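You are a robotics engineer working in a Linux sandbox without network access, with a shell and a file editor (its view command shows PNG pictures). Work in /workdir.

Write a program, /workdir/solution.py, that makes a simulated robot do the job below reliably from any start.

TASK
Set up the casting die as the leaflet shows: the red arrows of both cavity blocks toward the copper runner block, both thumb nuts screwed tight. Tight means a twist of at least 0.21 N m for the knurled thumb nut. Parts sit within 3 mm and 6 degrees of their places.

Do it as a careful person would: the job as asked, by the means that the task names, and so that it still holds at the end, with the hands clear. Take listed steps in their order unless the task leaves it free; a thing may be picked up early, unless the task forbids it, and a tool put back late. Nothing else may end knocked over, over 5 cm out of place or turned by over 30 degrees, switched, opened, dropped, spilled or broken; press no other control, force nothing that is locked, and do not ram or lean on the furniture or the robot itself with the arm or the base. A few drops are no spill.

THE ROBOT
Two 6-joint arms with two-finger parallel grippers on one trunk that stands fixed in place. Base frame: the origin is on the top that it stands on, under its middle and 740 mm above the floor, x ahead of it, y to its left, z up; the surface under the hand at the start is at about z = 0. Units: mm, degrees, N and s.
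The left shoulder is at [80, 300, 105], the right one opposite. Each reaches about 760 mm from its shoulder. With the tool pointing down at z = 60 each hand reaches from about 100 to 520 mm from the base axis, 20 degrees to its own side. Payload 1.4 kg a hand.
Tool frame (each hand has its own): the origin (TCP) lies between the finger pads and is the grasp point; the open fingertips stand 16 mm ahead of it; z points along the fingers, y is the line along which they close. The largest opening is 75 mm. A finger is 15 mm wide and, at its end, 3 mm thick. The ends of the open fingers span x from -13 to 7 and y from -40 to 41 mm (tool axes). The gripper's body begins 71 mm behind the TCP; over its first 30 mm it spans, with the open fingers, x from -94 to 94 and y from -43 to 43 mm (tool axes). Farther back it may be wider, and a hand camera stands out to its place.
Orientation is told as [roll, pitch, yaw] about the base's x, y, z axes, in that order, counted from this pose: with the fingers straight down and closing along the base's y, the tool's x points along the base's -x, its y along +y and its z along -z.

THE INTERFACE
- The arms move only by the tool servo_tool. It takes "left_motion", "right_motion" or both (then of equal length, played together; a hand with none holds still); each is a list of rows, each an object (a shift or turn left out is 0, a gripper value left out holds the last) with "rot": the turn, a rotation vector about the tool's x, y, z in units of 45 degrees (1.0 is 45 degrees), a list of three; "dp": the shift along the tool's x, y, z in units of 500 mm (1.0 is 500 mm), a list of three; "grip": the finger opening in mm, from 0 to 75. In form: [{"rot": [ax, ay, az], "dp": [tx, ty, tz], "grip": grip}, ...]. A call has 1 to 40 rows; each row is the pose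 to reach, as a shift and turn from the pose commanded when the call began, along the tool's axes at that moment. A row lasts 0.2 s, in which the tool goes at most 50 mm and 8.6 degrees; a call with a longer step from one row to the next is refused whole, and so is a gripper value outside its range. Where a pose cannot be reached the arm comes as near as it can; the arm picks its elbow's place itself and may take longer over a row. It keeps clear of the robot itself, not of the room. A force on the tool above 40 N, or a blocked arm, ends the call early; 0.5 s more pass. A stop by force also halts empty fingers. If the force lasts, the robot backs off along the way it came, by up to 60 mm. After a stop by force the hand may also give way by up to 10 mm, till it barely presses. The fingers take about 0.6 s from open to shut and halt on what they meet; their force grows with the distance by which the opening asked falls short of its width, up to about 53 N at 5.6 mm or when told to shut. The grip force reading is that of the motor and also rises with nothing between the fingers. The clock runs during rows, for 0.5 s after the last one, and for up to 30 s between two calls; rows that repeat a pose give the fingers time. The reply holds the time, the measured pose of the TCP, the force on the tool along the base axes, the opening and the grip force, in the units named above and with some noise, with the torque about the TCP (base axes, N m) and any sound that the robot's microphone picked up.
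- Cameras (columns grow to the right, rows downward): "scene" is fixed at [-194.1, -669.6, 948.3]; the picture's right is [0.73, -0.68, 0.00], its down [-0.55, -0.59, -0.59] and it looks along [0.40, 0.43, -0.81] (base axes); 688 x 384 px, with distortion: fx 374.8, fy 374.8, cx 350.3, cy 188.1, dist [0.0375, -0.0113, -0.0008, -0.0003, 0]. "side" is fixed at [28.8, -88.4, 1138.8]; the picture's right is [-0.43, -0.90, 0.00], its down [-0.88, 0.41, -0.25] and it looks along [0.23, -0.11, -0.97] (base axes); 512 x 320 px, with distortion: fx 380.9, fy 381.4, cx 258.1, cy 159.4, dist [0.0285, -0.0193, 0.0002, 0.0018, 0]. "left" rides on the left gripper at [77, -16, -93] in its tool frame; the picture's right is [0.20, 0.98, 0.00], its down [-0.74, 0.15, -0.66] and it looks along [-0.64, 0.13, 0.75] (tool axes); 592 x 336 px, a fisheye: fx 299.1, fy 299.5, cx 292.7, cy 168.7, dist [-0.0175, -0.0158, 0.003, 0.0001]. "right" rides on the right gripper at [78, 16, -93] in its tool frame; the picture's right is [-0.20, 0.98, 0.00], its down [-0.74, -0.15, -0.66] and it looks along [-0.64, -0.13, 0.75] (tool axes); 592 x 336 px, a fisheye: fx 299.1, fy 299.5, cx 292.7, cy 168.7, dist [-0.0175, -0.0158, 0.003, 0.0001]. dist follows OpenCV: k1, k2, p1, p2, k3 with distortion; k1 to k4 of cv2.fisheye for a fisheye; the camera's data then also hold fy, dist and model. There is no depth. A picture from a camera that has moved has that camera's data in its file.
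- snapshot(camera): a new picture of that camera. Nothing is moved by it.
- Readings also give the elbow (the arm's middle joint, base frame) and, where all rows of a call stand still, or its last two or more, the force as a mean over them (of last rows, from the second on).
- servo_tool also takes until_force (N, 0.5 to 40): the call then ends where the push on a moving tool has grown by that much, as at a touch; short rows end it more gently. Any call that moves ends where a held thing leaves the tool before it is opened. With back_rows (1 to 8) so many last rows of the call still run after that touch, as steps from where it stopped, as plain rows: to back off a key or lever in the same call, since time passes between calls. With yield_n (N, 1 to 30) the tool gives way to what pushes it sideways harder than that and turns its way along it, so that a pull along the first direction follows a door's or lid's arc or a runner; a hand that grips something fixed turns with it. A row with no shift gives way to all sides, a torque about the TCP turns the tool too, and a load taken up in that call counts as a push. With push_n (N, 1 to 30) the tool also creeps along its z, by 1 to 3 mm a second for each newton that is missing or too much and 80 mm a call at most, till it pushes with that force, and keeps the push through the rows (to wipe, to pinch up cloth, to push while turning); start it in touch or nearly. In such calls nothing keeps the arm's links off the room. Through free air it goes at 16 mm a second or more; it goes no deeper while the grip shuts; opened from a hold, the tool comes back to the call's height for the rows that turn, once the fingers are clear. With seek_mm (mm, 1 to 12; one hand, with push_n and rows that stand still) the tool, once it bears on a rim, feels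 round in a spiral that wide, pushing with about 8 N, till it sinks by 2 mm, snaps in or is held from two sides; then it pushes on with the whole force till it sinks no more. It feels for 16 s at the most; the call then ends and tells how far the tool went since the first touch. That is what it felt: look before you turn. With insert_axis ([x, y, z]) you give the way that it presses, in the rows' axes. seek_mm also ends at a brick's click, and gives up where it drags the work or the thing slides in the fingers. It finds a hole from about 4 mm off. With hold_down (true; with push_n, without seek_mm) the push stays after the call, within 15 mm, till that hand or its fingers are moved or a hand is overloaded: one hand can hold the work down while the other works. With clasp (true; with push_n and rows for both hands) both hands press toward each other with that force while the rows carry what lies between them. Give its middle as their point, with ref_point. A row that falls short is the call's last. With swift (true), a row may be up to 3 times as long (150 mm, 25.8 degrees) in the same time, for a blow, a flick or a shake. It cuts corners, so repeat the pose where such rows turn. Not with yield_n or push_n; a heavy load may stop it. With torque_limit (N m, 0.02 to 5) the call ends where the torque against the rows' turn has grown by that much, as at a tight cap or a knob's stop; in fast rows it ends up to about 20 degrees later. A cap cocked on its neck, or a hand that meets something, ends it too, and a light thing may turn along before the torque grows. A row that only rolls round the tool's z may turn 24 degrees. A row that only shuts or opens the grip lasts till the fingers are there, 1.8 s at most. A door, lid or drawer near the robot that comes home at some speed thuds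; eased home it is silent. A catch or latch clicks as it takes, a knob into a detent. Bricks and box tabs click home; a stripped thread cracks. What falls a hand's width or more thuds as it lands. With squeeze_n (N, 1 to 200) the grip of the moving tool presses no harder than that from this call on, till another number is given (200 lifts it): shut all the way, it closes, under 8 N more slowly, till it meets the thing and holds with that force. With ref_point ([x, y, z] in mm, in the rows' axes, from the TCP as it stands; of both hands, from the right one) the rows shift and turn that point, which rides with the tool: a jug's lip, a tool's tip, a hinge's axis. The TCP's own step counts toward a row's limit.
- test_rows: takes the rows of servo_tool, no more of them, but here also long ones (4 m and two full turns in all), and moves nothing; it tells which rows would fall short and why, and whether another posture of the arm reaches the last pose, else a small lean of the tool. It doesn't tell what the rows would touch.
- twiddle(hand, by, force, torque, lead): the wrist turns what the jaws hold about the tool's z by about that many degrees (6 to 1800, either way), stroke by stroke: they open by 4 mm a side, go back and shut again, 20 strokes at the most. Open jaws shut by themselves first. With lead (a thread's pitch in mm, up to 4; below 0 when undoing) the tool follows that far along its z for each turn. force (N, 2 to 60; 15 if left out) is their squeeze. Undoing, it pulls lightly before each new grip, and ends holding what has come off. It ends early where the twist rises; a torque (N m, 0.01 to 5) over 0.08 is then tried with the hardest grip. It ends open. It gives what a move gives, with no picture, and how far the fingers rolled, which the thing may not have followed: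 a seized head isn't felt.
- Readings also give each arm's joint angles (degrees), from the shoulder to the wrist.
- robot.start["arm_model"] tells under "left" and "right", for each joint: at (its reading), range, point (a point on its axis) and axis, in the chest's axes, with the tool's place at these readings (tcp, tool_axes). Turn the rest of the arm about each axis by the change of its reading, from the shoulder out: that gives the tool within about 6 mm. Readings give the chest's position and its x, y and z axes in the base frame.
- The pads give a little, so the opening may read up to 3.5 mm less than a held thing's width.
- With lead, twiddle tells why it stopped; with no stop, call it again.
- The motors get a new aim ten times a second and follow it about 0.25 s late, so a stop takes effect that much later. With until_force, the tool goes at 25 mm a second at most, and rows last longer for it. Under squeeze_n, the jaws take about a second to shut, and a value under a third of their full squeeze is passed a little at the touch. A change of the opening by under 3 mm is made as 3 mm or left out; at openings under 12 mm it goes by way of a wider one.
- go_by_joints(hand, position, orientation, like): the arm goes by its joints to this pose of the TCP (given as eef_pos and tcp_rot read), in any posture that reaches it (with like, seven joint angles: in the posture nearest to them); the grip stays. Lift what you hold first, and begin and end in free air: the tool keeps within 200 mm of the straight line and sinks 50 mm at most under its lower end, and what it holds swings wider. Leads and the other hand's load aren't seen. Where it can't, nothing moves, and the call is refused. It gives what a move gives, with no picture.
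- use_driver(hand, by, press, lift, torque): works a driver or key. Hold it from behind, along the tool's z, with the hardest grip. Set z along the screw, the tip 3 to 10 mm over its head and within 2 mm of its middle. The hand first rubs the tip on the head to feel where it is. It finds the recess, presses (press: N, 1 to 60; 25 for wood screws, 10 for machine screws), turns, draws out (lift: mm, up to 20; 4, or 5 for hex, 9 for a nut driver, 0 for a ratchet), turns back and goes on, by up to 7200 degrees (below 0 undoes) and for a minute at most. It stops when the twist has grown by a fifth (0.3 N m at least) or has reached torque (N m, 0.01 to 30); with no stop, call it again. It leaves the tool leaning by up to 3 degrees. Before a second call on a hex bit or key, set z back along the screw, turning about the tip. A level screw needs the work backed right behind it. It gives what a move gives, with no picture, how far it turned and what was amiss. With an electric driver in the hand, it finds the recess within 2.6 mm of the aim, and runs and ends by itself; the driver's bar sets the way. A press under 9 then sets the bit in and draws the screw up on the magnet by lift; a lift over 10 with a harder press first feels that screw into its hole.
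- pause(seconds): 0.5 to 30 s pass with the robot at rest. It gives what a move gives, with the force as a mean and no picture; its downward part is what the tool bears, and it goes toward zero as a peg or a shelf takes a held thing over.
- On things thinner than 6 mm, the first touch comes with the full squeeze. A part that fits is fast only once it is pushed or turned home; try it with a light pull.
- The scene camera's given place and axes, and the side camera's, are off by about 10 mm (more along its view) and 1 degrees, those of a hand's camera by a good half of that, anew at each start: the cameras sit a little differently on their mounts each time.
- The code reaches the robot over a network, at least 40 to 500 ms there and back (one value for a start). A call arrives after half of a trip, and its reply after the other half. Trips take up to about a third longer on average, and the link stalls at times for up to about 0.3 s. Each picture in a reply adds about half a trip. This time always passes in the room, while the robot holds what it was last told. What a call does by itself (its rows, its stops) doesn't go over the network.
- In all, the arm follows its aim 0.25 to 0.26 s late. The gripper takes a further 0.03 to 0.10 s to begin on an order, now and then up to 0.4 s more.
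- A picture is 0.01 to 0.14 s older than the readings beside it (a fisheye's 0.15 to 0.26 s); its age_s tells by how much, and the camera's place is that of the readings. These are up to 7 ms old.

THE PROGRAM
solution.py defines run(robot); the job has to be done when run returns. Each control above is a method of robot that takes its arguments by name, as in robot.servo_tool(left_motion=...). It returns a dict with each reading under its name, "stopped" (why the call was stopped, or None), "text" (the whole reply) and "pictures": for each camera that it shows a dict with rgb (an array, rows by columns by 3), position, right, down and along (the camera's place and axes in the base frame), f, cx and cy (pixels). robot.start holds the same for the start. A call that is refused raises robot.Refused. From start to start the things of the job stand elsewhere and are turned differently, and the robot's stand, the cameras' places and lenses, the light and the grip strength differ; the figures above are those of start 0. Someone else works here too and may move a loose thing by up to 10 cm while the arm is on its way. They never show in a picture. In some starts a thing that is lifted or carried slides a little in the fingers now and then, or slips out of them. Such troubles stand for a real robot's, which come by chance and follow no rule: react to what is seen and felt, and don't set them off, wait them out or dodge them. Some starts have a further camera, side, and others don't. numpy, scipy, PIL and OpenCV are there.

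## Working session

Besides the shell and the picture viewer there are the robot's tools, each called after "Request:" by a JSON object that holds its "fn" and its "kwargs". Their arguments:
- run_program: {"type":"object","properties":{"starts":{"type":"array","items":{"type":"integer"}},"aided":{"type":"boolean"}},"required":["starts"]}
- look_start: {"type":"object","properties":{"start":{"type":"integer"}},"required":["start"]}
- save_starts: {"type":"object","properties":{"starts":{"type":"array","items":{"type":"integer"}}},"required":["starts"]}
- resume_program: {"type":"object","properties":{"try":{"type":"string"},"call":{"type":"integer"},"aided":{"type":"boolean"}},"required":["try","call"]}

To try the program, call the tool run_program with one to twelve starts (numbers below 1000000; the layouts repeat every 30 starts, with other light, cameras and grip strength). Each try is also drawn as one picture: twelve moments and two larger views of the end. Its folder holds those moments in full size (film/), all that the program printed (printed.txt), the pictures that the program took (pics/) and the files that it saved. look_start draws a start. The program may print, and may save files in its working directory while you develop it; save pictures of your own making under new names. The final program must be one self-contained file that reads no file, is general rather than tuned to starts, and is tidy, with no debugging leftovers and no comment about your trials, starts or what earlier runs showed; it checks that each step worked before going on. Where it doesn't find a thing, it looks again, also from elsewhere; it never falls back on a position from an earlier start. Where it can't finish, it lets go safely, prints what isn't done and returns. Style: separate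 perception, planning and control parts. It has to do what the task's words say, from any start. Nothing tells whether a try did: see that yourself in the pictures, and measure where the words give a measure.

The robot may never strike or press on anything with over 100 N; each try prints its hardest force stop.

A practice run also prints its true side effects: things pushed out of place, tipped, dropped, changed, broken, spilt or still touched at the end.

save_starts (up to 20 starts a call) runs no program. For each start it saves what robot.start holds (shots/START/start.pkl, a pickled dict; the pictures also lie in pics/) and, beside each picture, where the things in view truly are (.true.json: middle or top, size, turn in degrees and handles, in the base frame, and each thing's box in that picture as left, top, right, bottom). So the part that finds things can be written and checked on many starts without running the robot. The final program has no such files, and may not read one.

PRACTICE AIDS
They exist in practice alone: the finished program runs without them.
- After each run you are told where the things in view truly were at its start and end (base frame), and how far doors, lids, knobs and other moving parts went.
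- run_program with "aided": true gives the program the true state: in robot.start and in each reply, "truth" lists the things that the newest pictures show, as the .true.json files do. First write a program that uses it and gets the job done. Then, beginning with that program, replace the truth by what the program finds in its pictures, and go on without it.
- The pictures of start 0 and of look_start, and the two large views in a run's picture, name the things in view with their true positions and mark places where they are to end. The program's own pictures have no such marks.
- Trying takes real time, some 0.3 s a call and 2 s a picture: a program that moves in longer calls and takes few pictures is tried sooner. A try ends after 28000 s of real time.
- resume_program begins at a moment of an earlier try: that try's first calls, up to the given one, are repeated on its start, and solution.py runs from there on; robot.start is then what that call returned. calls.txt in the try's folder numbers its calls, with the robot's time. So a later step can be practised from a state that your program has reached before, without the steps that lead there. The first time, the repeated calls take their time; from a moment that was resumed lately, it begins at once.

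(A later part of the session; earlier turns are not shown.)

Request:
{"fn": "run_program", "kwargs": {"starts": [92,113,100,124,108,115,119,112,103,109,118,98]}}

```text
start 92: the program ran to its end; ended at 1987 s after 1657 calls; force stops 0; side effects: none; picture: runs/045_start92/film.png
truly, at the start (base frame, mm): copper runner block middle [504.0, 234.0, 19.0], turned 27.0 degrees; cavity block middle [284.0, 311.0, 10.0], turned -145.0 degrees; slot core middle [273.0, 43.0, 10.0], turned -86.0 degrees; cover block middle [94.0, -143.0, 6.0], turned -32.0 degrees; thick washer middle [227.0, 155.0, 6.0], turned 12.0 degrees; cavity block middle [322.0, -389.0, 10.0], turned -95.0 degrees; slot core middle [473.0, -343.0, 10.0], turned 92.0 degrees; cover block middle [435.0, -472.0, 6.0], turned -61.0 degrees; thick washer middle [370.0, -167.0, 6.0], turned -124.0 degrees; guide pillar middle [165.0, -594.0, 35.0], turned -64.0 degrees; guide pillar middle [210.0, -572.0, 35.0], turned -64.0 degrees; clamp plate middle [460.0, -124.0, 6.0], turned -90.0 degrees; sprue bush middle [494.0, -445.0, 12.0], turned -123.0 degrees; pouring cone middle [163.0, -428.0, 18.0], turned 131.0 degrees; knurled thumb nut middle [377.0, 128.0, 7.0], turned -141.0 degrees; knurled thumb nut middle [207.0, -213.0, 7.0], turned 171.0 degrees
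truly, at the end (base frame, mm): copper runner block middle [285.0, -160.0, 29.0], turned -90.0 degrees; cavity block middle [285.0, -111.0, 26.0], turned -90.0 degrees; slot core middle [285.0, -110.0, 38.0], turned -90.0 degrees; cover block middle [285.0, -209.0, 42.0], turned -90.0 degrees; thick washer middle [285.0, -62.0, 66.0], turned 117.0 degrees; cavity block middle [285.0, -209.0, 26.0], turned 90.0 degrees; cover block middle [284.0, -110.0, 42.0], turned 90.0 degrees; thick washer middle [285.0, -257.0, 66.0], turned -166.0 degrees; guide pillar middle [285.0, -280.0, 37.0], turned -90.0 degrees; guide pillar middle [285.0, -40.0, 37.0], turned 106.0 degrees; clamp plate middle [284.0, -159.0, 54.0], turned 90.0 degrees; sprue bush middle [284.0, -160.0, 60.0], turned -104.0 degrees; pouring cone middle [284.0, -160.0, 82.0], turned -31.0 degrees; knurled thumb nut middle [377.0, 128.0, 7.0], turned -141.0 degrees; knurled thumb nut middle [285.0, -257.0, 86.0], turned 86.0 degrees; die bolster middle [285.0, -160.0, 45.0], turned -90.0 degrees
Trouble: the right arm would meet the robot itself
  at 796
Trouble: the right arm would meet the robot itself
  at 856
Trouble: the right arm would meet the robot itself
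  at 878
Trouble: the right arm would meet the robot itself
  at 900
Trouble: the right arm would meet the robot itself
  at 918
Trouble: the right arm fell short of a pose
  at 932
Trouble: the right arm would meet the robot itself
  at 951
Trouble: the right arm fell short of a pose
  at 982
Traceback (most recent call last):
  File "solution.py", line 2999, in run
    try: _run(r)
         ~~~~^^^
  File "solution.py", line 2952, in run
    action()
    ~~~~~~^^
  File "solution.py", line 2821, in do
    self.work()
    ~~~~~~~~~^^
  File "solution.py", line 2825, in work
    self.persist(self.fill, seats)
    ~~~~~~~~~~~~^^^^^^^^^^^^^^^^^^
  File "solution.py", line 2838, in persist
    return action(*arguments)
  File "solution.py", line 2888, in fill
    self.carry_out(move, seats)
    ~~~~~~~~~~~~~~^^^^^^^^^^^^^
  File "solution.py", line 2911, in carry_out
    self.persist(self.screw, move.seat, Screwing.run_down)
    ~~~~~~~~~~~~^^^^^^^^^^^^^^^^^^^^^^^^^^^^^^^^^^^^^^^^^^
  File "solution.py", line 2838, in persist
    return action(*arguments)
  File "solution.py", line 2931, in screw
    action(screwing)
    ~~~~~~^^^^^^^^^^
  File "solution.py", line 2598, in run_down
    spare -= self.stroke()
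             ~~~~~~~~~~~^^
  File "solution.py", line 2588, in stroke
    postures = self.wind_back()
  File "solution.py", line 2566, in wind_back
    _, postures = self.sweep()
                  ~~~~~~~~~~^^
  File "solution.py", line 2533, in sweep
    if joints is not None and space.room(joints, ROUND_NUT)[0] > 3 and self.arm.hampering(joints, ROUND_NUT) < np.inf:
                                                                       ~~~~~~~~~~~~~~~~~~^^^^^^^^^^^^^^^^^^^
TypeError: Arm.hampering() takes 2 positional arguments but 3 were given
cpu 99 calls 1657

start 113: the program ran to its end; ended at 2687 s after 2053 calls; force stops 0; side effects: none; picture: runs/045_start113/film.png
truly, at the start (base frame, mm): copper runner block middle [355.0, 391.0, 19.0], turned 2.0 degrees; cavity block middle [209.0, 206.0, 10.0], turned -115.0 degrees; slot core middle [-18.0, 93.0, 10.0], turned 107.0 degrees; cover block middle [339.0, 273.0, 6.0], turned 64.0 degrees; thick washer middle [129.0, 265.0, 6.0], turned 17.0 degrees; cavity block middle [121.0, -60.0, 10.0], turned 146.0 degrees; slot core middle [367.0, -239.0, 10.0], turned 136.0 degrees; cover block middle [-34.0, -363.0, 6.0], turned 97.0 degrees; thick washer middle [524.0, -247.0, 6.0], turned 25.0 degrees; guide pillar middle [250.0, -428.0, 35.0], turned -94.0 degrees; guide pillar middle [300.0, -431.0, 35.0], turned -94.0 degrees; clamp plate middle [366.0, -3.0, 6.0], turned -102.0 degrees; sprue bush middle [146.0, -224.0, 12.0], turned 11.0 degrees; pouring cone middle [345.0, -332.0, 18.0], turned -85.0 degrees; knurled thumb nut middle [157.0, 73.0, 7.0], turned -91.0 degrees; knurled thumb nut middle [90.0, -143.0, 7.0], turned 160.0 degrees
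truly, at the end (base frame, mm): copper runner block middle [235.0, -10.0, 29.0], turned -90.0 degrees; cavity block middle [235.0, 40.0, 26.0], turned -90.0 degrees; slot core middle [235.0, 40.0, 38.0], turned 90.0 degrees; cover block middle [234.0, 40.0, 42.0], turned -91.0 degrees; thick washer middle [235.0, 87.0, 66.0], turned 1.0 degrees; cavity block middle [235.0, -60.0, 26.0], turned 90.0 degrees; slot core middle [234.0, -60.0, 38.0], turned -90.0 degrees; cover block middle [235.0, -60.0, 42.0], turned -90.0 degrees; thick washer middle [235.0, -107.0, 66.0], turned -4.0 degrees; guide pillar middle [235.0, 110.0, 37.0], turned 15.0 degrees; clamp plate middle [235.0, -11.0, 54.0], turned -90.0 degrees; sprue bush middle [234.0, -11.0, 60.0], turned 1.0 degrees; pouring cone middle [234.0, -11.0, 82.0], turned -24.0 degrees; knurled thumb nut middle [235.0, 87.0, 86.0], turned -16.0 degrees; knurled thumb nut middle [90.0, -143.0, 7.0], turned 160.0 degrees; die bolster middle [235.0, -10.0, 45.0], turned -90.0 degrees
Trouble: the slot core slipped out of the hand
  at 456
Trouble: the slot core isn't where it was
  at 490
Trouble: the right arm would meet the robot itself
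  at 1139
Trouble: there is no free way for the right arm
  at 1177
Trouble: the right arm would meet the robot itself
  at 1259
Trouble: the right arm would meet the robot itself
  at 1280
Trouble: the right arm would meet the robot itself
  at 1300
Traceback (most recent call last):
  File "solution.py", line 2999, in run
    try: _run(r)
         ~~~~^^^
  File "solution.py", line 2952, in run
    action()
    ~~~~~~^^
  File "solution.py", line 2821, in do
    self.work()
    ~~~~~~~~~^^
  File "solution.py", line 2825, in work
    self.persist(self.fill, seats)
    ~~~~~~~~~~~~^^^^^^^^^^^^^^^^^^
  File "solution.py", line 2838, in persist
    return action(*arguments)
  File "solution.py", line 2888, in fill
    self.carry_out(move, seats)
    ~~~~~~~~~~~~~~^^^^^^^^^^^^^
  File "solution.py", line 2911, in carry_out
    self.persist(self.screw, move.seat, Screwing.run_down)
    ~~~~~~~~~~~~^^^^^^^^^^^^^^^^^^^^^^^^^^^^^^^^^^^^^^^^^^
  File "solution.py", line 2838, in persist
    return action(*arguments)
  File "solution.py", line 2931, in screw
    action(screwing)
    ~~~~~~^^^^^^^^^^
  File "solution.py", line 2598, in run_down
    spare -= self.stroke()
             ~~~~~~~~~~~^^
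  File "solution.py", line 2588, in stroke
    postures = self.wind_back()
  File "solution.py", line 2566, in wind_back
    _, postures = self.sweep()
                  ~~~~~~~~~~^^
  File "solution.py", line 2533, in sweep
    if joints is not None and space.room(joints, ROUND_NUT)[0] > 3 and self.arm.hampering(joints, ROUND_NUT) < np.inf:
                                                                       ~~~~~~~~~~~~~~~~~~^^^^^^^^^^^^^^^^^^^
TypeError: Arm.hampering() takes 2 positional arguments but 3 were given
cpu 142 calls 2053

start 100: the program ran to its end; ended at 2247 s after 1906 calls; force stops 0; side effects: none; picture: runs/045_start100/film.png
truly, at the start (base frame, mm): copper runner block middle [296.0, 239.0, 19.0], turned 153.0 degrees; cavity block middle [145.0, 23.0, 10.0], turned 178.0 degrees; slot core middle [1.0, 225.0, 10.0], turned -59.0 degrees; cover block middle [349.0, 131.0, 6.0], turned 3.0 degrees; thick washer middle [215.0, 11.0, 6.0], turned -87.0 degrees; cavity block middle [369.0, -429.0, 10.0], turned 135.0 degrees; slot core middle [384.0, -300.0, 10.0], turned 82.0 degrees; cover block middle [8.0, -112.0, 6.0], turned 19.0 degrees; thick washer middle [28.0, -499.0, 6.0], turned 48.0 degrees; guide pillar middle [157.0, -630.0, 35.0], turned -76.0 degrees; clamp plate middle [326.0, -88.0, 6.0], turned -90.0 degrees; sprue bush middle [258.0, -649.0, 12.0], turned 149.0 degrees; pouring cone middle [250.0, -441.0, 18.0], turned 82.0 degrees; knurled thumb nut middle [-63.0, -52.0, 7.0], turned 5.0 degrees; knurled thumb nut middle [310.0, -522.0, 7.0], turned -173.0 degrees; aluminium ingot middle [490.0, 328.0, 14.0], turned 5.0 degrees
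truly, at the end (base frame, mm): copper runner block middle [185.0, -160.0, 29.0], turned -90.0 degrees; cavity block middle [185.0, -209.0, 26.0], turned 90.0 degrees; slot core middle [185.0, -111.0, 38.0], turned -90.0 degrees; cover block middle [185.0, -111.0, 42.0], turned 90.0 degrees; thick washer middle [185.0, -257.0, 66.0], turned -132.0 degrees; cavity block middle [185.0, -110.0, 26.0], turned -90.0 degrees; slot core middle [184.0, -209.0, 38.0], turned -90.0 degrees; cover block middle [184.0, -209.0, 42.0], turned -90.0 degrees; thick washer middle [185.0, -63.0, 66.0], turned -163.0 degrees; guide pillar middle [185.0, -280.0, 37.0], turned -89.0 degrees; guide pillar middle [185.0, -40.0, 37.0], turned 30.0 degrees; clamp plate middle [184.0, -159.0, 54.0], turned -90.0 degrees; sprue bush middle [184.0, -160.0, 60.0], turned -78.0 degrees; pouring cone middle [185.0, -159.0, 82.0], turned 157.0 degrees; knurled thumb nut middle [-63.0, -52.0, 7.0], turned 5.0 degrees; knurled thumb nut middle [185.0, -257.0, 86.0], turned -37.0 degrees
Trouble: the copper runner block doesn't go in
  at 349
Trouble: the left hand doesn't get to the slot core
  at 872
Trouble: the cover block isn't where it was
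  at 1032
Trouble: the cover block isn't where it was
  at 1057
Trouble: the left hand doesn't get to the cover block
  at 1110
Trouble: the cover block isn't where it was
  at 1116
Trouble: the left hand doesn't get to the cover block
  at 1171
Trouble: the right arm fell short of a pose
  at 1235
Trouble: the right arm fell short of a pose
  at 1250
Traceback (most recent call last):
  File "solution.py", line 2999, in run
    try: _run(r)
         ~~~~^^^
  File "solution.py", line 2952, in run
    action()
    ~~~~~~^^
  File "solution.py", line 2821, in do
    self.work()
    ~~~~~~~~~^^
  File "solution.py", line 2825, in work
    self.persist(self.fill, seats)
    ~~~~~~~~~~~~^^^^^^^^^^^^^^^^^^
  File "solution.py", line 2838, in persist
    return action(*arguments)
  File "solution.py", line 2888, in fill
    self.carry_out(move, seats)
    ~~~~~~~~~~~~~~^^^^^^^^^^^^^
  File "solution.py", line 2911, in carry_out
    self.persist(self.screw, move.seat, Screwing.run_down)
    ~~~~~~~~~~~~^^^^^^^^^^^^^^^^^^^^^^^^^^^^^^^^^^^^^^^^^^
  File "solution.py", line 2838, in persist
    return action(*arguments)
  File "solution.py", line 2931, in screw
    action(screwing)
    ~~~~~~^^^^^^^^^^
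  File "solution.py", line 2598, in run_down
    spare -= self.stroke()
             ~~~~~~~~~~~^^
  File "solution.py", line 2588, in stroke
    postures = self.wind_back()
  File "solution.py", line 2566, in wind_back
    _, postures = self.sweep()
                  ~~~~~~~~~~^^
  File "solution.py", line 2533, in sweep
    if joints is not None and space.room(joints, ROUND_NUT)[0] > 3 and self.arm.hampering(joints, ROUND_NUT) < np.inf:
                                                                       ~~~~~~~~~~~~~~~~~~^^^^^^^^^^^^^^^^^^^
TypeError: Arm.hampering() takes 2 positional arguments but 3 were given
cpu 113 calls 1906

start 124: the program ran to its end; ended at 1640 s after 1289 calls; force stops 0; side effects: none; picture: runs/045_start124/film.png
truly, at the start (base frame, mm): copper runner block middle [188.0, 178.0, 19.0], turned -38.0 degrees; cavity block middle [324.0, 128.0, 10.0], turned 73.0 degrees; slot core middle [190.0, -60.0, 10.0], turned 144.0 degrees; cover block middle [242.0, 32.0, 6.0], turned -173.0 degrees; thick washer middle [166.0, 41.0, 6.0], turned 162.0 degrees; cavity block middle [393.0, -682.0, 10.0], turned 142.0 degrees; slot core middle [110.0, -154.0, 10.0], turned 140.0 degrees; cover block middle [143.0, -434.0, 6.0], turned -133.0 degrees; thick washer middle [111.0, -558.0, 6.0], turned 93.0 degrees; guide pillar middle [232.0, -567.0, 35.0], turned -91.0 degrees; guide pillar middle [282.0, -567.0, 35.0], turned -91.0 degrees; clamp plate middle [436.0, -173.0, 6.0], turned -88.0 degrees; sprue bush middle [395.0, -518.0, 12.0], turned 0.0 degrees; pouring cone middle [464.0, -279.0, 30.0], turned -109.0 degrees; knurled thumb nut middle [365.0, -199.0, 7.0], turned 173.0 degrees; knurled thumb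 nut middle [427.0, -403.0, 7.0], turned -70.0 degrees
truly, at the end (base frame, mm): copper runner block middle [285.0, -160.0, 29.0], turned -90.0 degrees; cavity block middle [285.0, -209.0, 26.0], turned 90.0 degrees; slot core middle [284.0, -210.0, 38.0], turned 90.0 degrees; cover block middle [284.0, -210.0, 42.0], turned -90.0 degrees; thick washer middle [286.0, -63.0, 66.0], turned 148.0 degrees; cavity block middle [285.0, -110.0, 26.0], turned -90.0 degrees; slot core middle [285.0, -110.0, 38.0], turned 90.0 degrees; cover block middle [284.0, -110.0, 42.0], turned 90.0 degrees; thick washer middle [285.0, -256.0, 66.0], turned -130.0 degrees; guide pillar middle [285.0, -280.0, 37.0], turned -120.0 degrees; clamp plate middle [284.0, -159.0, 54.0], turned -90.0 degrees; sprue bush middle [284.0, -159.0, 60.0], turned 122.0 degrees; pouring cone middle [285.0, -159.0, 82.0], turned -153.0 degrees; knurled thumb nut middle [365.0, -199.0, 7.0], turned 173.0 degrees; knurled thumb nut middle [285.0, -257.0, 86.0], turned 2.0 degrees; die bolster middle [285.0, -160.0, 45.0], turned -90.0 degrees
Trouble: the cavity block isn't where it was
  at 314
Traceback (most recent call last):
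  File "solution.py", line 2999, in run
    try: _run(r)
         ~~~~^^^
  File "solution.py", line 2952, in run
    action()
    ~~~~~~^^
  File "solution.py", line 2821, in do
    self.work()
    ~~~~~~~~~^^
  File "solution.py", line 2825, in work
    self.persist(self.fill, seats)
    ~~~~~~~~~~~~^^^^^^^^^^^^^^^^^^
  File "solution.py", line 2838, in persist
    return action(*arguments)
  File "solution.py", line 2888, in fill
    self.carry_out(move, seats)
    ~~~~~~~~~~~~~~^^^^^^^^^^^^^
  File "solution.py", line 2911, in carry_out
    self.persist(self.screw, move.seat, Screwing.run_down)
    ~~~~~~~~~~~~^^^^^^^^^^^^^^^^^^^^^^^^^^^^^^^^^^^^^^^^^^
  File "solution.py", line 2838, in persist
    return action(*arguments)
  File "solution.py", line 2931, in screw
    action(screwing)
    ~~~~~~^^^^^^^^^^
  File "solution.py", line 2598, in run_down
    spare -= self.stroke()
             ~~~~~~~~~~~^^
  File "solution.py", line 2588, in stroke
    postures = self.wind_back()
  File "solution.py", line 2566, in wind_back
    _, postures = self.sweep()
                  ~~~~~~~~~~^^
  File "solution.py", line 2533, in sweep
    if joints is not None and space.room(joints, ROUND_NUT)[0] > 3 and self.arm.hampering(joints, ROUND_NUT) < np.inf:
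                                                                       ~~~~~~~~~~~~~~~~~~^^^^^^^^^^^^^^^^^^^
TypeError: Arm.hampering() takes 2 positional arguments but 3 were given
cpu 85 calls 1289

start 108: the program ran to its end; ended at 1767 s after 1579 calls; force stops 0; side effects: none; picture: runs/045_start108/film.png
truly, at the start (base frame, mm): copper runner block middle [297.0, 79.0, 19.0], turned -29.0 degrees; cavity block middle [179.0, 167.0, 10.0], turned 140.0 degrees; slot core middle [376.0, 168.0, 10.0], turned 167.0 degrees; cover block middle [398.0, 87.0, 6.0], turned -168.0 degrees; thick washer middle [79.0, -179.0, 6.0], turned -69.0 degrees; cavity block middle [385.0, -477.0, 10.0], turned 164.0 degrees; slot core middle [40.0, -546.0, 10.0], turned 167.0 degrees; cover block middle [400.0, -759.0, 6.0], turned 51.0 degrees; thick washer middle [484.0, -657.0, 6.0], turned 146.0 degrees; guide pillar middle [209.0, -662.0, 35.0], turned -91.0 degrees; guide pillar middle [259.0, -663.0, 35.0], turned -91.0 degrees; clamp plate middle [398.0, -192.0, 6.0], turned -82.0 degrees; sprue bush middle [417.0, -292.0, 24.0], turned 7.0 degrees; pouring cone middle [271.0, -490.0, 18.0], turned -95.0 degrees; knurled thumb nut middle [449.0, 14.0, 7.0], turned -70.0 degrees; knurled thumb nut middle [382.0, -590.0, 7.0], turned 41.0 degrees
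truly, at the end (base frame, mm): copper runner block middle [285.0, -260.0, 29.0], turned -90.0 degrees; cavity block middle [285.0, -309.0, 26.0], turned 90.0 degrees; slot core middle [285.0, -211.0, 38.0], turned 90.0 degrees; cover block middle [285.0, -211.0, 42.0], turned -90.0 degrees; thick washer middle [285.0, -357.0, 66.0], turned 149.0 degrees; cavity block middle [285.0, -211.0, 26.0], turned -90.0 degrees; slot core middle [284.0, -309.0, 38.0], turned 90.0 degrees; cover block middle [284.0, -309.0, 42.0], turned 90.0 degrees; thick washer middle [285.0, -163.0, 66.0], turned 143.0 degrees; guide pillar middle [285.0, -380.0, 37.0], turned 0.0 degrees; guide pillar middle [285.0, -140.0, 37.0], turned 60.0 degrees; clamp plate middle [284.0, -259.0, 54.0], turned 90.0 degrees; sprue bush middle [284.0, -259.0, 60.0], turned 159.0 degrees; pouring cone middle [285.0, -259.0, 82.0], turned -49.0 degrees; knurled thumb nut middle [449.0, 14.0, 7.0], turned -70.0 degrees; knurled thumb nut middle [285.0, -357.0, 86.0], turned -64.0 degrees
Trouble: the cavity block isn't where it was
  at 244
Trouble: the right arm fell short of a pose
  at 1112
Trouble: the right arm fell short of a pose
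  at 1131
Trouble: the right arm would meet the robot itself
  at 1367
Traceback (most recent call last):
  File "solution.py", line 2999, in run
    try: _run(r)
         ~~~~^^^
  File "solution.py", line 2952, in run
    action()
    ~~~~~~^^
  File "solution.py", line 2821, in do
    self.work()
    ~~~~~~~~~^^
  File "solution.py", line 2825, in work
    self.persist(self.fill, seats)
    ~~~~~~~~~~~~^^^^^^^^^^^^^^^^^^
  File "solution.py", line 2838, in persist
    return action(*arguments)
  File "solution.py", line 2888, in fill
    self.carry_out(move, seats)
    ~~~~~~~~~~~~~~^^^^^^^^^^^^^
  File "solution.py", line 2911, in carry_out
    self.persist(self.screw, move.seat, Screwing.run_down)
    ~~~~~~~~~~~~^^^^^^^^^^^^^^^^^^^^^^^^^^^^^^^^^^^^^^^^^^
  File "solution.py", line 2838, in persist
    return action(*arguments)
  File "solution.py", line 2931, in screw
    action(screwing)
    ~~~~~~^^^^^^^^^^
  File "solution.py", line 2598, in run_down
    spare -= self.stroke()
             ~~~~~~~~~~~^^
  File "solution.py", line 2588, in stroke
    postures = self.wind_back()
  File "solution.py", line 2566, in wind_back
    _, postures = self.sweep()
                  ~~~~~~~~~~^^
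  File "solution.py", line 2533, in sweep
    if joints is not None and space.room(joints, ROUND_NUT)[0] > 3 and self.arm.hampering(joints, ROUND_NUT) < np.inf:
                                                                       ~~~~~~~~~~~~~~~~~~^^^^^^^^^^^^^^^^^^^
TypeError: Arm.hampering() takes 2 positional arguments but 3 were given
cpu 105 calls 1579

start 115: the program ran to its end; ended at 1832 s after 1686 calls; force stops 0; side effects: none; picture: runs/045_start115/film.png
truly, at the start (base frame, mm): copper runner block middle [431.0, 443.0, 19.0], turned 172.0 degrees; cavity block middle [140.0, 476.0, 10.0], turned 173.0 degrees; slot core middle [200.0, 629.0, 10.0], turned -102.0 degrees; cover block middle [342.0, 529.0, 6.0], turned -145.0 degrees; thick washer middle [447.0, 581.0, 6.0], turned 156.0 degrees; cavity block middle [131.0, 78.0, 10.0], turned 137.0 degrees; slot core middle [253.0, 113.0, 10.0], turned 60.0 degrees; cover block middle [20.0, -139.0, 6.0], turned 1.0 degrees; thick washer middle [367.0, 75.0, 6.0], turned 70.0 degrees; guide pillar middle [272.0, -150.0, 35.0], turned -89.0 degrees; guide pillar middle [322.0, -149.0, 35.0], turned -89.0 degrees; clamp plate middle [395.0, 253.0, 6.0], turned 86.0 degrees; sprue bush middle [292.0, -60.0, 12.0], turned 47.0 degrees; pouring cone middle [416.0, 205.0, 30.0], turned -75.0 degrees; knurled thumb nut middle [245.0, 537.0, 7.0], turned -33.0 degrees; knurled thumb nut middle [370.0, 14.0, 7.0], turned -152.0 degrees
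truly, at the end (base frame, mm): copper runner block middle [235.0, 290.0, 29.0], turned 90.0 degrees; cavity block middle [235.0, 241.0, 26.0], turned 90.0 degrees; slot core middle [235.0, 340.0, 38.0], turned -90.0 degrees; cover block middle [234.0, 241.0, 42.0], turned 90.0 degrees; thick washer middle [235.0, 192.0, 66.0], turned -57.0 degrees; cavity block middle [235.0, 340.0, 26.0], turned -90.0 degrees; slot core middle [234.0, 241.0, 38.0], turned 90.0 degrees; cover block middle [235.0, 340.0, 42.0], turned 90.0 degrees; thick washer middle [235.0, 388.0, 66.0], turned 152.0 degrees; guide pillar middle [235.0, 410.0, 37.0], turned -165.0 degrees; guide pillar middle [235.0, 170.0, 37.0], turned -76.0 degrees; clamp plate middle [234.0, 289.0, 54.0], turned 90.0 degrees; sprue bush middle [235.0, 290.0, 60.0], turned 15.0 degrees; pouring cone middle [235.0, 290.0, 82.0], turned -60.0 degrees; knurled thumb nut middle [235.0, 387.0, 86.0], turned -48.0 degrees; knurled thumb nut middle [370.0, 14.0, 7.0], turned -152.0 degrees
Trouble: the left arm would meet the robot itself
  at 756
Trouble: the left arm would meet the robot itself
  at 772
Trouble: the left arm fell short of a pose
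  at 779
Trouble: the left arm would meet the robot itself
  at 811
Trouble: the left arm fell short of a pose
  at 837
Trouble: the left arm would meet the robot itself
  at 855
Trouble: the left arm would meet the robot itself
  at 870
Trouble: the left arm fell short of a pose
  at 879
Trouble: the left arm fell short of a pose
  at 896
Traceback (most recent call last):
  File "solution.py", line 2999, in run
    try: _run(r)
         ~~~~^^^
  File "solution.py", line 2952, in run
    action()
    ~~~~~~^^
  File "solution.py", line 2821, in do
    self.work()
    ~~~~~~~~~^^
  File "solution.py", line 2825, in work
    self.persist(self.fill, seats)
    ~~~~~~~~~~~~^^^^^^^^^^^^^^^^^^
  File "solution.py", line 2838, in persist
    return action(*arguments)
  File "solution.py", line 2888, in fill
    self.carry_out(move, seats)
    ~~~~~~~~~~~~~~^^^^^^^^^^^^^
  File "solution.py", line 2911, in carry_out
    self.persist(self.screw, move.seat, Screwing.run_down)
    ~~~~~~~~~~~~^^^^^^^^^^^^^^^^^^^^^^^^^^^^^^^^^^^^^^^^^^
  File "solution.py", line 2838, in persist
    return action(*arguments)
  File "solution.py", line 2931, in screw
    action(screwing)
    ~~~~~~^^^^^^^^^^
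  File "solution.py", line 2598, in run_down
    spare -= self.stroke()
             ~~~~~~~~~~~^^
  File "solution.py", line 2588, in stroke
    postures = self.wind_back()
  File "solution.py", line 2566, in wind_back
    _, postures = self.sweep()
                  ~~~~~~~~~~^^
  File "solution.py", line 2533, in sweep
    if joints is not None and space.room(joints, ROUND_NUT)[0] > 3 and self.arm.hampering(joints, ROUND_NUT) < np.inf:
                                                                       ~~~~~~~~~~~~~~~~~~^^^^^^^^^^^^^^^^^^^
TypeError: Arm.hampering() takes 2 positional arguments but 3 were given
cpu 97 calls 1686

start 119: the program ran to its end; ended at 1626 s after 1487 calls; force stops 0; side effects: none; picture: runs/045_start119/film.png
truly, at the start (base frame, mm): copper runner block middle [263.0, 404.0, 19.0], turned -119.0 degrees; cavity block middle [179.0, 219.0, 10.0], turned -88.0 degrees; slot core middle [434.0, 390.0, 10.0], turned -55.0 degrees; cover block middle [392.0, 539.0, 6.0], turned -20.0 degrees; thick washer middle [370.0, 392.0, 6.0], turned -104.0 degrees; cavity block middle [112.0, 72.0, 10.0], turned -40.0 degrees; slot core middle [114.0, -160.0, 10.0], turned 13.0 degrees; cover block middle [395.0, -52.0, 6.0], turned 157.0 degrees; thick washer middle [134.0, -6.0, 6.0], turned -48.0 degrees; guide pillar middle [271.0, -325.0, 35.0], turned -68.0 degrees; guide pillar middle [318.0, -307.0, 35.0], turned -68.0 degrees; clamp plate middle [403.0, 190.0, 6.0], turned 84.0 degrees; sprue bush middle [372.0, -193.0, 12.0], turned 96.0 degrees; pouring cone middle [408.0, 128.0, 30.0], turned 145.0 degrees; knurled thumb nut middle [278.0, 525.0, 7.0], turned -145.0 degrees; knurled thumb nut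 middle [485.0, -172.0, 7.0], turned 78.0 degrees
truly, at the end (base frame, mm): copper runner block middle [285.0, 140.0, 29.0], turned -90.0 degrees; cavity block middle [285.0, 91.0, 26.0], turned 90.0 degrees; slot core middle [285.0, 190.0, 38.0], turned -90.0 degrees; cover block middle [285.0, 190.0, 42.0], turned -90.0 degrees; thick washer middle [285.0, 43.0, 66.0], turned 179.0 degrees; cavity block middle [285.0, 189.0, 26.0], turned -90.0 degrees; slot core middle [285.0, 91.0, 38.0], turned -90.0 degrees; cover block middle [285.0, 91.0, 42.0], turned -90.0 degrees; thick washer middle [285.0, 237.0, 66.0], turned -33.0 degrees; guide pillar middle [285.0, 20.0, 37.0], turned 0.0 degrees; guide pillar middle [285.0, 260.0, 37.0], turned -59.0 degrees; clamp plate middle [284.0, 139.0, 54.0], turned 90.0 degrees; sprue bush middle [284.0, 139.0, 60.0], turned 172.0 degrees; pouring cone middle [285.0, 139.0, 82.0], turned 145.0 degrees; knurled thumb nut middle [285.0, 237.0, 86.0], turned 125.0 degrees; knurled thumb nut middle [485.0, -172.0, 7.0], turned 78.0 degrees
Trouble: there is no free way for the left arm
  at 369
Traceback (most recent call last):
  File "solution.py", line 2999, in run
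    try: _run(r)
         ~~~~^^^
  File "solution.py", line 2952, in run
    action()
    ~~~~~~^^
  File "solution.py", line 2821, in do
    self.work()
    ~~~~~~~~~^^
  File "solution.py", line 2825, in work
    self.persist(self.fill, seats)
    ~~~~~~~~~~~~^^^^^^^^^^^^^^^^^^
  File "solution.py", line 2838, in persist
    return action(*arguments)
  File "solution.py", line 2888, in fill
    self.carry_out(move, seats)
    ~~~~~~~~~~~~~~^^^^^^^^^^^^^
  File "solution.py", line 2911, in carry_out
    self.persist(self.screw, move.seat, Screwing.run_down)
    ~~~~~~~~~~~~^^^^^^^^^^^^^^^^^^^^^^^^^^^^^^^^^^^^^^^^^^
  File "solution.py", line 2838, in persist
    return action(*arguments)
  File "solution.py", line 2931, in screw
    action(screwing)
    ~~~~~~^^^^^^^^^^
  File "solution.py", line 2598, in run_down
    spare -= self.stroke()
             ~~~~~~~~~~~^^
  File "solution.py", line 2588, in stroke
    postures = self.wind_back()
  File "solution.py", line 2566, in wind_back
    _, postures = self.sweep()
                  ~~~~~~~~~~^^
  File "solution.py", line 2533, in sweep
    if joints is not None and space.room(joints, ROUND_NUT)[0] > 3 and self.arm.hampering(joints, ROUND_NUT) < np.inf:
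                                                                       ~~~~~~~~~~~~~~~~~~^^^^^^^^^^^^^^^^^^^
TypeError: Arm.hampering() takes 2 positional arguments but 3 were given
cpu 95 calls 1487

start 112: the program ran to its end; ended at 2168 s after 1268 calls; force stops 0; side effects: none; picture: runs/045_start112/film.png
truly, at the start (base frame, mm): copper runner block middle [408.0, 357.0, 19.0], turned 37.0 degrees; cavity block middle [408.0, 510.0, 10.0], turned -82.0 degrees; slot core middle [309.0, 471.0, 10.0], turned -12.0 degrees; cover block middle [106.0, 92.0, 6.0], turned -17.0 degrees; thick washer middle [228.0, 414.0, 6.0], turned -133.0 degrees; cavity block middle [458.0, -131.0, 10.0], turned -40.0 degrees; slot core middle [540.0, -165.0, 10.0], turned -166.0 degrees; cover block middle [203.0, -75.0, 6.0], turned 72.0 degrees; thick washer middle [325.0, -356.0, 6.0], turned 63.0 degrees; guide pillar middle [253.0, -281.0, 35.0], turned -84.0 degrees; guide pillar middle [302.0, -276.0, 35.0], turned -84.0 degrees; clamp plate middle [435.0, 146.0, 6.0], turned -92.0 degrees; sprue bush middle [165.0, -211.0, 12.0], turned 69.0 degrees; pouring cone middle [336.0, -178.0, 18.0], turned 48.0 degrees; knurled thumb nut middle [530.0, 470.0, 7.0], turned -166.0 degrees; knurled thumb nut middle [361.0, -45.0, 7.0], turned 43.0 degrees
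truly, at the end (base frame, mm): copper runner block middle [285.0, 140.0, 29.0], turned 90.0 degrees; cavity block middle [285.0, 189.0, 26.0], turned -90.0 degrees; slot core middle [285.0, 189.0, 38.0], turned -90.0 degrees; cover block middle [285.0, 90.0, 42.0], turned -90.0 degrees; thick washer middle [228.0, 414.0, 6.0], turned -133.0 degrees; cavity block middle [285.0, 90.0, 26.0], turned 90.0 degrees; slot core middle [285.0, 90.0, 38.0], turned -90.0 degrees; cover block middle [285.0, 190.0, 42.0], turned 90.0 degrees; thick washer middle [325.0, -356.0, 6.0], turned 63.0 degrees; guide pillar middle [310.0, 335.0, 5.0], turned -136.0 degrees; guide pillar middle [285.0, 20.0, 37.0], turned 0.0 degrees; clamp plate middle [435.0, 146.0, 6.0], turned -92.0 degrees; sprue bush middle [165.0, -211.0, 12.0], turned 69.0 degrees; pouring cone middle [336.0, -178.0, 18.0], turned 48.0 degrees; knurled thumb nut middle [530.0, 470.0, 7.0], turned -166.0 degrees; knurled thumb nut middle [361.0, -45.0, 7.0], turned 43.0 degrees
Trouble: the slot core slipped out of the hand
  at 550
Trouble: the guide pillar doesn't go in
  at 977
Stopped: no guide pillar is found
Not done: guide pillar not in place, clamp plate not in place, sprue bush not in place, pouring cone not in place, thick washer not in place, thick washer not in place, thumb nut not in place, thumb nut not in place, thumb nut not tight, thumb nut not tight
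cpu 158 calls 1268

start 103: the program ran to its end; ended at 1488 s after 1199 calls; force stops 0; side effects: none; picture: runs/045_start103/film.png
truly, at the start (base frame, mm): copper runner block middle [282.0, 578.0, 19.0], turned 174.0 degrees; cavity block middle [118.0, 493.0, 10.0], turned -67.0 degrees; slot core middle [179.0, 183.0, 10.0], turned -86.0 degrees; cover block middle [418.0, 385.0, 6.0], turned -140.0 degrees; thick washer middle [181.0, 384.0, 6.0], turned 5.0 degrees; cavity block middle [162.0, -74.0, 10.0], turned 72.0 degrees; slot core middle [141.0, 85.0, 10.0], turned -89.0 degrees; cover block middle [252.0, -82.0, 6.0], turned 96.0 degrees; thick washer middle [382.0, 3.0, 6.0], turned -82.0 degrees; guide pillar middle [310.0, -246.0, 35.0], turned -70.0 degrees; guide pillar middle [357.0, -230.0, 35.0], turned -70.0 degrees; clamp plate middle [449.0, 158.0, 6.0], turned -96.0 degrees; sprue bush middle [284.0, -353.0, 12.0], turned -76.0 degrees; pouring cone middle [360.0, -343.0, 18.0], turned 127.0 degrees; knurled thumb nut middle [285.0, 327.0, 7.0], turned 172.0 degrees; knurled thumb nut middle [193.0, 55.0, 7.0], turned -146.0 degrees
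truly, at the end (base frame, mm): copper runner block middle [285.0, 140.0, 29.0], turned 90.0 degrees; cavity block middle [285.0, 91.0, 26.0], turned 90.0 degrees; cover block middle [284.0, 190.0, 42.0], turned 90.0 degrees; thick washer middle [285.0, 237.0, 66.0], turned 49.0 degrees; cavity block middle [285.0, 190.0, 26.0], turned -90.0 degrees; slot core middle [284.0, 91.0, 38.0], turned -90.0 degrees; cover block middle [284.0, 91.0, 42.0], turned 90.0 degrees; thick washer middle [285.0, 43.0, 66.0], turned 125.0 degrees; guide pillar middle [285.0, 260.0, 37.0], turned -91.0 degrees; clamp plate middle [286.0, 139.0, 54.0], turned -90.0 degrees; sprue bush middle [285.0, 139.0, 60.0], turned -61.0 degrees; pouring cone middle [285.0, 139.0, 82.0], turned -113.0 degrees; knurled thumb nut middle [285.0, 327.0, 7.0], turned 172.0 degrees; knurled thumb nut middle [285.0, 237.0, 86.0], turned -119.0 degrees; die bolster middle [285.0, 140.0, 45.0], turned -90.0 degrees; wooden pin stand middle [390.0, -218.0, 11.0], turned -70.0 degrees
Traceback (most recent call last):
  File "solution.py", line 2999, in run
    try: _run(r)
         ~~~~^^^
  File "solution.py", line 2952, in run
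    action()
    ~~~~~~^^
  File "solution.py", line 2821, in do
    self.work()
    ~~~~~~~~~^^
  File "solution.py", line 2825, in work
    self.persist(self.fill, seats)
    ~~~~~~~~~~~~^^^^^^^^^^^^^^^^^^
  File "solution.py", line 2838, in persist
    return action(*arguments)
  File "solution.py", line 2888, in fill
    self.carry_out(move, seats)
    ~~~~~~~~~~~~~~^^^^^^^^^^^^^
  File "solution.py", line 2911, in carry_out
    self.persist(self.screw, move.seat, Screwing.run_down)
    ~~~~~~~~~~~~^^^^^^^^^^^^^^^^^^^^^^^^^^^^^^^^^^^^^^^^^^
  File "solution.py", line 2838, in persist
    return action(*arguments)
  File "solution.py", line 2931, in screw
    action(screwing)
    ~~~~~~^^^^^^^^^^
  File "solution.py", line 2598, in run_down
    spare -= self.stroke()
             ~~~~~~~~~~~^^
  File "solution.py", line 2588, in stroke
    postures = self.wind_back()
  File "solution.py", line 2566, in wind_back
    _, postures = self.sweep()
                  ~~~~~~~~~~^^
  File "solution.py", line 2533, in sweep
    if joints is not None and space.room(joints, ROUND_NUT)[0] > 3 and self.arm.hampering(joints, ROUND_NUT) < np.inf:
                                                                       ~~~~~~~~~~~~~~~~~~^^^^^^^^^^^^^^^^^^^
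TypeError: Arm.hampering() takes 2 positional arguments but 3 were given
cpu 90 calls 1199

start 109: the program ran to its end; ended at 1600 s after 1199 calls; force stops 0; side effects: none; picture: runs/045_start109/film.png
truly, at the start (base frame, mm): copper runner block middle [262.0, 216.0, 19.0], turned -66.0 degrees; cavity block middle [367.0, 236.0, 10.0], turned -103.0 degrees; slot core middle [135.0, 32.0, 10.0], turned -128.0 degrees; cover block middle [326.0, 347.0, 6.0], turned 65.0 degrees; thick washer middle [286.0, 277.0, 6.0], turned 149.0 degrees; cavity block middle [176.0, -473.0, 10.0], turned 164.0 degrees; slot core middle [144.0, -33.0, 10.0], turned 15.0 degrees; cover block middle [61.0, -102.0, 6.0], turned -36.0 degrees; thick washer middle [378.0, 54.0, 6.0], turned -122.0 degrees; guide pillar middle [286.0, -430.0, 35.0], turned -72.0 degrees; guide pillar middle [334.0, -414.0, 35.0], turned -72.0 degrees; clamp plate middle [438.0, 26.0, 6.0], turned -91.0 degrees; sprue bush middle [360.0, -172.0, 12.0], turned -150.0 degrees; pouring cone middle [482.0, -282.0, 18.0], turned 63.0 degrees; knurled thumb nut middle [407.0, 402.0, 7.0], turned -86.0 degrees; knurled thumb nut middle [245.0, -134.0, 7.0], turned -56.0 degrees
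truly, at the end (base frame, mm): copper runner block middle [285.0, 40.0, 29.0], turned -90.0 degrees; cavity block middle [285.0, -9.0, 26.0], turned 90.0 degrees; slot core middle [284.0, -10.0, 38.0], turned -90.0 degrees; cover block middle [284.0, -9.0, 42.0], turned -90.0 degrees; thick washer middle [285.0, -57.0, 66.0], turned -166.0 degrees; cavity block middle [285.0, 90.0, 26.0], turned -90.0 degrees; slot core middle [285.0, 89.0, 38.0], turned 90.0 degrees; cover block middle [285.0, 89.0, 42.0], turned -90.0 degrees; thick washer middle [285.0, 136.0, 66.0], turned -136.0 degrees; guide pillar middle [285.0, 160.0, 37.0], turned 105.0 degrees; guide pillar middle [285.0, -80.0, 37.0], turned -120.0 degrees; clamp plate middle [284.0, 41.0, 54.0], turned -90.0 degrees; sprue bush middle [284.0, 41.0, 60.0], turned -120.0 degrees; pouring cone middle [284.0, 41.0, 82.0], turned 109.0 degrees; knurled thumb nut middle [285.0, 137.0, 86.0], turned -144.0 degrees; knurled thumb nut middle [245.0, -134.0, 7.0], turned -56.0 degrees
Trouble: the copper runner block isn't where it was
  at 108
Trouble: the left hand doesn't get to the cover block
  at 680
Traceback (most recent call last):
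  File "solution.py", line 2999, in run
    try: _run(r)
         ~~~~^^^
  File "solution.py", line 2952, in run
    action()
    ~~~~~~^^
  File "solution.py", line 2821, in do
    self.work()
    ~~~~~~~~~^^
  File "solution.py", line 2825, in work
    self.persist(self.fill, seats)
    ~~~~~~~~~~~~^^^^^^^^^^^^^^^^^^
  File "solution.py", line 2838, in persist
    return action(*arguments)
  File "solution.py", line 2888, in fill
    self.carry_out(move, seats)
    ~~~~~~~~~~~~~~^^^^^^^^^^^^^
  File "solution.py", line 2911, in carry_out
    self.persist(self.screw, move.seat, Screwing.run_down)
    ~~~~~~~~~~~~^^^^^^^^^^^^^^^^^^^^^^^^^^^^^^^^^^^^^^^^^^
  File "solution.py", line 2838, in persist
    return action(*arguments)
  File "solution.py", line 2931, in screw
    action(screwing)
    ~~~~~~^^^^^^^^^^
  File "solution.py", line 2598, in run_down
    spare -= self.stroke()
             ~~~~~~~~~~~^^
  File "solution.py", line 2588, in stroke
    postures = self.wind_back()
  File "solution.py", line 2566, in wind_back
    _, postures = self.sweep()
                  ~~~~~~~~~~^^
  File "solution.py", line 2533, in sweep
    if joints is not None and space.room(joints, ROUND_NUT)[0] > 3 and self.arm.hampering(joints, ROUND_NUT) < np.inf:
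                                                                       ~~~~~~~~~~~~~~~~~~^^^^^^^^^^^^^^^^^^^
TypeError: Arm.hampering() takes 2 positional arguments but 3 were given
cpu 87 calls 1199

start 118: the program ran to its end; ended at 1854 s after 1394 calls; force stops 0; side effects: none; picture: runs/045_start118/film.png
truly, at the start (base frame, mm): copper runner block middle [250.0, 698.0, 19.0], turned -156.0 degrees; cavity block middle [190.0, 259.0, 10.0], turned 83.0 degrees; slot core middle [443.0, 501.0, 10.0], turned 108.0 degrees; cover block middle [237.0, 456.0, 6.0], turned -13.0 degrees; thick washer middle [226.0, 569.0, 6.0], turned -154.0 degrees; cavity block middle [140.0, 10.0, 10.0], turned -111.0 degrees; slot core middle [212.0, -203.0, 10.0], turned -64.0 degrees; cover block middle [494.0, -1.0, 6.0], turned -25.0 degrees; thick washer middle [131.0, 217.0, 6.0], turned -123.0 degrees; guide pillar middle [310.0, -168.0, 35.0], turned -90.0 degrees; guide pillar middle [360.0, -167.0, 35.0], turned -90.0 degrees; clamp plate middle [417.0, 296.0, 6.0], turned -93.0 degrees; sprue bush middle [367.0, 8.0, 12.0], turned 28.0 degrees; pouring cone middle [370.0, 97.0, 18.0], turned -105.0 degrees; knurled thumb nut middle [409.0, 566.0, 7.0], turned -145.0 degrees; knurled thumb nut middle [428.0, -96.0, 7.0], turned 101.0 degrees
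truly, at the end (base frame, mm): copper runner block middle [285.0, 240.0, 29.0], turned 90.0 degrees; cavity block middle [285.0, 191.0, 26.0], turned 90.0 degrees; slot core middle [284.0, 191.0, 38.0], turned 90.0 degrees; cover block middle [284.0, 191.0, 42.0], turned -90.0 degrees; thick washer middle [285.0, 143.0, 66.0], turned 83.0 degrees; cavity block middle [285.0, 289.0, 26.0], turned -90.0 degrees; slot core middle [285.0, 290.0, 38.0], turned -90.0 degrees; cover block middle [285.0, 290.0, 42.0], turned -90.0 degrees; thick washer middle [285.0, 337.0, 66.0], turned 41.0 degrees; guide pillar middle [285.0, 360.0, 37.0], turned 59.0 degrees; guide pillar middle [285.0, 120.0, 37.0], turned -14.0 degrees; clamp plate middle [284.0, 239.0, 54.0], turned 90.0 degrees; sprue bush middle [284.0, 239.0, 60.0], turned 161.0 degrees; pouring cone middle [284.0, 240.0, 82.0], turned -137.0 degrees; knurled thumb nut middle [285.0, 337.0, 86.0], turned -26.0 degrees; knurled thumb nut middle [428.0, -96.0, 7.0], turned 101.0 degrees
Traceback (most recent call last):
  File "solution.py", line 2999, in run
    try: _run(r)
         ~~~~^^^
  File "solution.py", line 2952, in run
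    action()
    ~~~~~~^^
  File "solution.py", line 2821, in do
    self.work()
    ~~~~~~~~~^^
  File "solution.py", line 2825, in work
    self.persist(self.fill, seats)
    ~~~~~~~~~~~~^^^^^^^^^^^^^^^^^^
  File "solution.py", line 2838, in persist
    return action(*arguments)
  File "solution.py", line 2888, in fill
    self.carry_out(move, seats)
    ~~~~~~~~~~~~~~^^^^^^^^^^^^^
  File "solution.py", line 2911, in carry_out
    self.persist(self.screw, move.seat, Screwing.run_down)
    ~~~~~~~~~~~~^^^^^^^^^^^^^^^^^^^^^^^^^^^^^^^^^^^^^^^^^^
  File "solution.py", line 2838, in persist
    return action(*arguments)
  File "solution.py", line 2931, in screw
    action(screwing)
    ~~~~~~^^^^^^^^^^
  File "solution.py", line 2598, in run_down
    spare -= self.stroke()
             ~~~~~~~~~~~^^
  File "solution.py", line 2588, in stroke
    postures = self.wind_back()
  File "solution.py", line 2566, in wind_back
    _, postures = self.sweep()
                  ~~~~~~~~~~^^
  File "solution.py", line 2533, in sweep
    if joints is not None and space.room(joints, ROUND_NUT)[0] > 3 and self.arm.hampering(joints, ROUND_NUT) < np.inf:
                                                                       ~~~~~~~~~~~~~~~~~~^^^^^^^^^^^^^^^^^^^
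TypeError: Arm.hampering() takes 2 positional arguments but 3 were given
cpu 91 calls 1394

start 98: the program ran to its end; ended at 1638 s after 1495 calls; force stops 0; side effects: none; picture: runs/045_start98/film.png
truly, at the start (base frame, mm): copper runner block middle [216.0, 659.0, 19.0], turned 43.0 degrees; cavity block middle [132.0, 441.0, 10.0], turned -85.0 degrees; slot core middle [332.0, 409.0, 10.0], turned 35.0 degrees; cover block middle [395.0, 591.0, 6.0], turned -127.0 degrees; thick washer middle [181.0, 169.0, 6.0], turned 0.0 degrees; cavity block middle [207.0, -254.0, 10.0], turned 48.0 degrees; slot core middle [360.0, 42.0, 10.0], turned -143.0 degrees; cover block middle [269.0, 44.0, 6.0], turned -50.0 degrees; thick washer middle [481.0, -251.0, 6.0], turned -38.0 degrees; guide pillar middle [148.0, -69.0, 35.0], turned -115.0 degrees; guide pillar middle [193.0, -90.0, 35.0], turned -115.0 degrees; clamp plate middle [454.0, 304.0, 6.0], turned -86.0 degrees; sprue bush middle [421.0, 203.0, 12.0], turned 86.0 degrees; pouring cone middle [125.0, -4.0, 18.0], turned -128.0 degrees; knurled thumb nut middle [229.0, 443.0, 7.0], turned 143.0 degrees; knurled thumb nut middle [408.0, -108.0, 7.0], turned 111.0 degrees
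truly, at the end (base frame, mm): copper runner block middle [285.0, 240.0, 29.0], turned -90.0 degrees; cavity block middle [285.0, 290.0, 26.0], turned -90.0 degrees; slot core middle [284.0, 191.0, 38.0], turned -90.0 degrees; cover block middle [284.0, 191.0, 42.0], turned 90.0 degrees; thick washer middle [285.0, 338.0, 66.0], turned 179.0 degrees; cavity block middle [285.0, 191.0, 26.0], turned 90.0 degrees; slot core middle [285.0, 290.0, 38.0], turned -90.0 degrees; cover block middle [285.0, 290.0, 42.0], turned -90.0 degrees; thick washer middle [285.0, 143.0, 66.0], turned 16.0 degrees; guide pillar middle [285.0, 360.0, 37.0], turned -75.0 degrees; clamp plate middle [284.0, 239.0, 54.0], turned -90.0 degrees; sprue bush middle [285.0, 240.0, 60.0], turned 167.0 degrees; pouring cone middle [285.0, 240.0, 82.0], turned -83.0 degrees; knurled thumb nut middle [285.0, 337.0, 86.0], turned 139.0 degrees; knurled thumb nut middle [408.0, -108.0, 7.0], turned 111.0 degrees; die bolster middle [285.0, 240.0, 45.0], turned -90.0 degrees
Trouble: the cavity block isn't where it was
  at 224
Traceback (most recent call last):
  File "solution.py", line 2999, in run
    try: _run(r)
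         ~~~~^^^
  File "solution.py", line 2952, in run
    action()
    ~~~~~~^^
  File "solution.py", line 2821, in do
    self.work()
    ~~~~~~~~~^^
  File "solution.py", line 2825, in work
    self.persist(self.fill, seats)
    ~~~~~~~~~~~~^^^^^^^^^^^^^^^^^^
  File "solution.py", line 2838, in persist
    return action(*arguments)
  File "solution.py", line 2888, in fill
    self.carry_out(move, seats)
    ~~~~~~~~~~~~~~^^^^^^^^^^^^^
  File "solution.py", line 2911, in carry_out
    self.persist(self.screw, move.seat, Screwing.run_down)
    ~~~~~~~~~~~~^^^^^^^^^^^^^^^^^^^^^^^^^^^^^^^^^^^^^^^^^^
  File "solution.py", line 2838, in persist
    return action(*arguments)
  File "solution.py", line 2931, in screw
    action(screwing)
    ~~~~~~^^^^^^^^^^
  File "solution.py", line 2598, in run_down
    spare -= self.stroke()
             ~~~~~~~~~~~^^
  File "solution.py", line 2588, in stroke
    postures = self.wind_back()
  File "solution.py", line 2566, in wind_back
    _, postures = self.sweep()
                  ~~~~~~~~~~^^
  File "solution.py", line 2533, in sweep
    if joints is not None and space.room(joints, ROUND_NUT)[0] > 3 and self.arm.hampering(joints, ROUND_NUT) < np.inf:
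                                                                       ~~~~~~~~~~~~~~~~~~^^^^^^^^^^^^^^^^^^^
TypeError: Arm.hampering() takes 2 positional arguments but 3 were given
cpu 97 calls 1495
```

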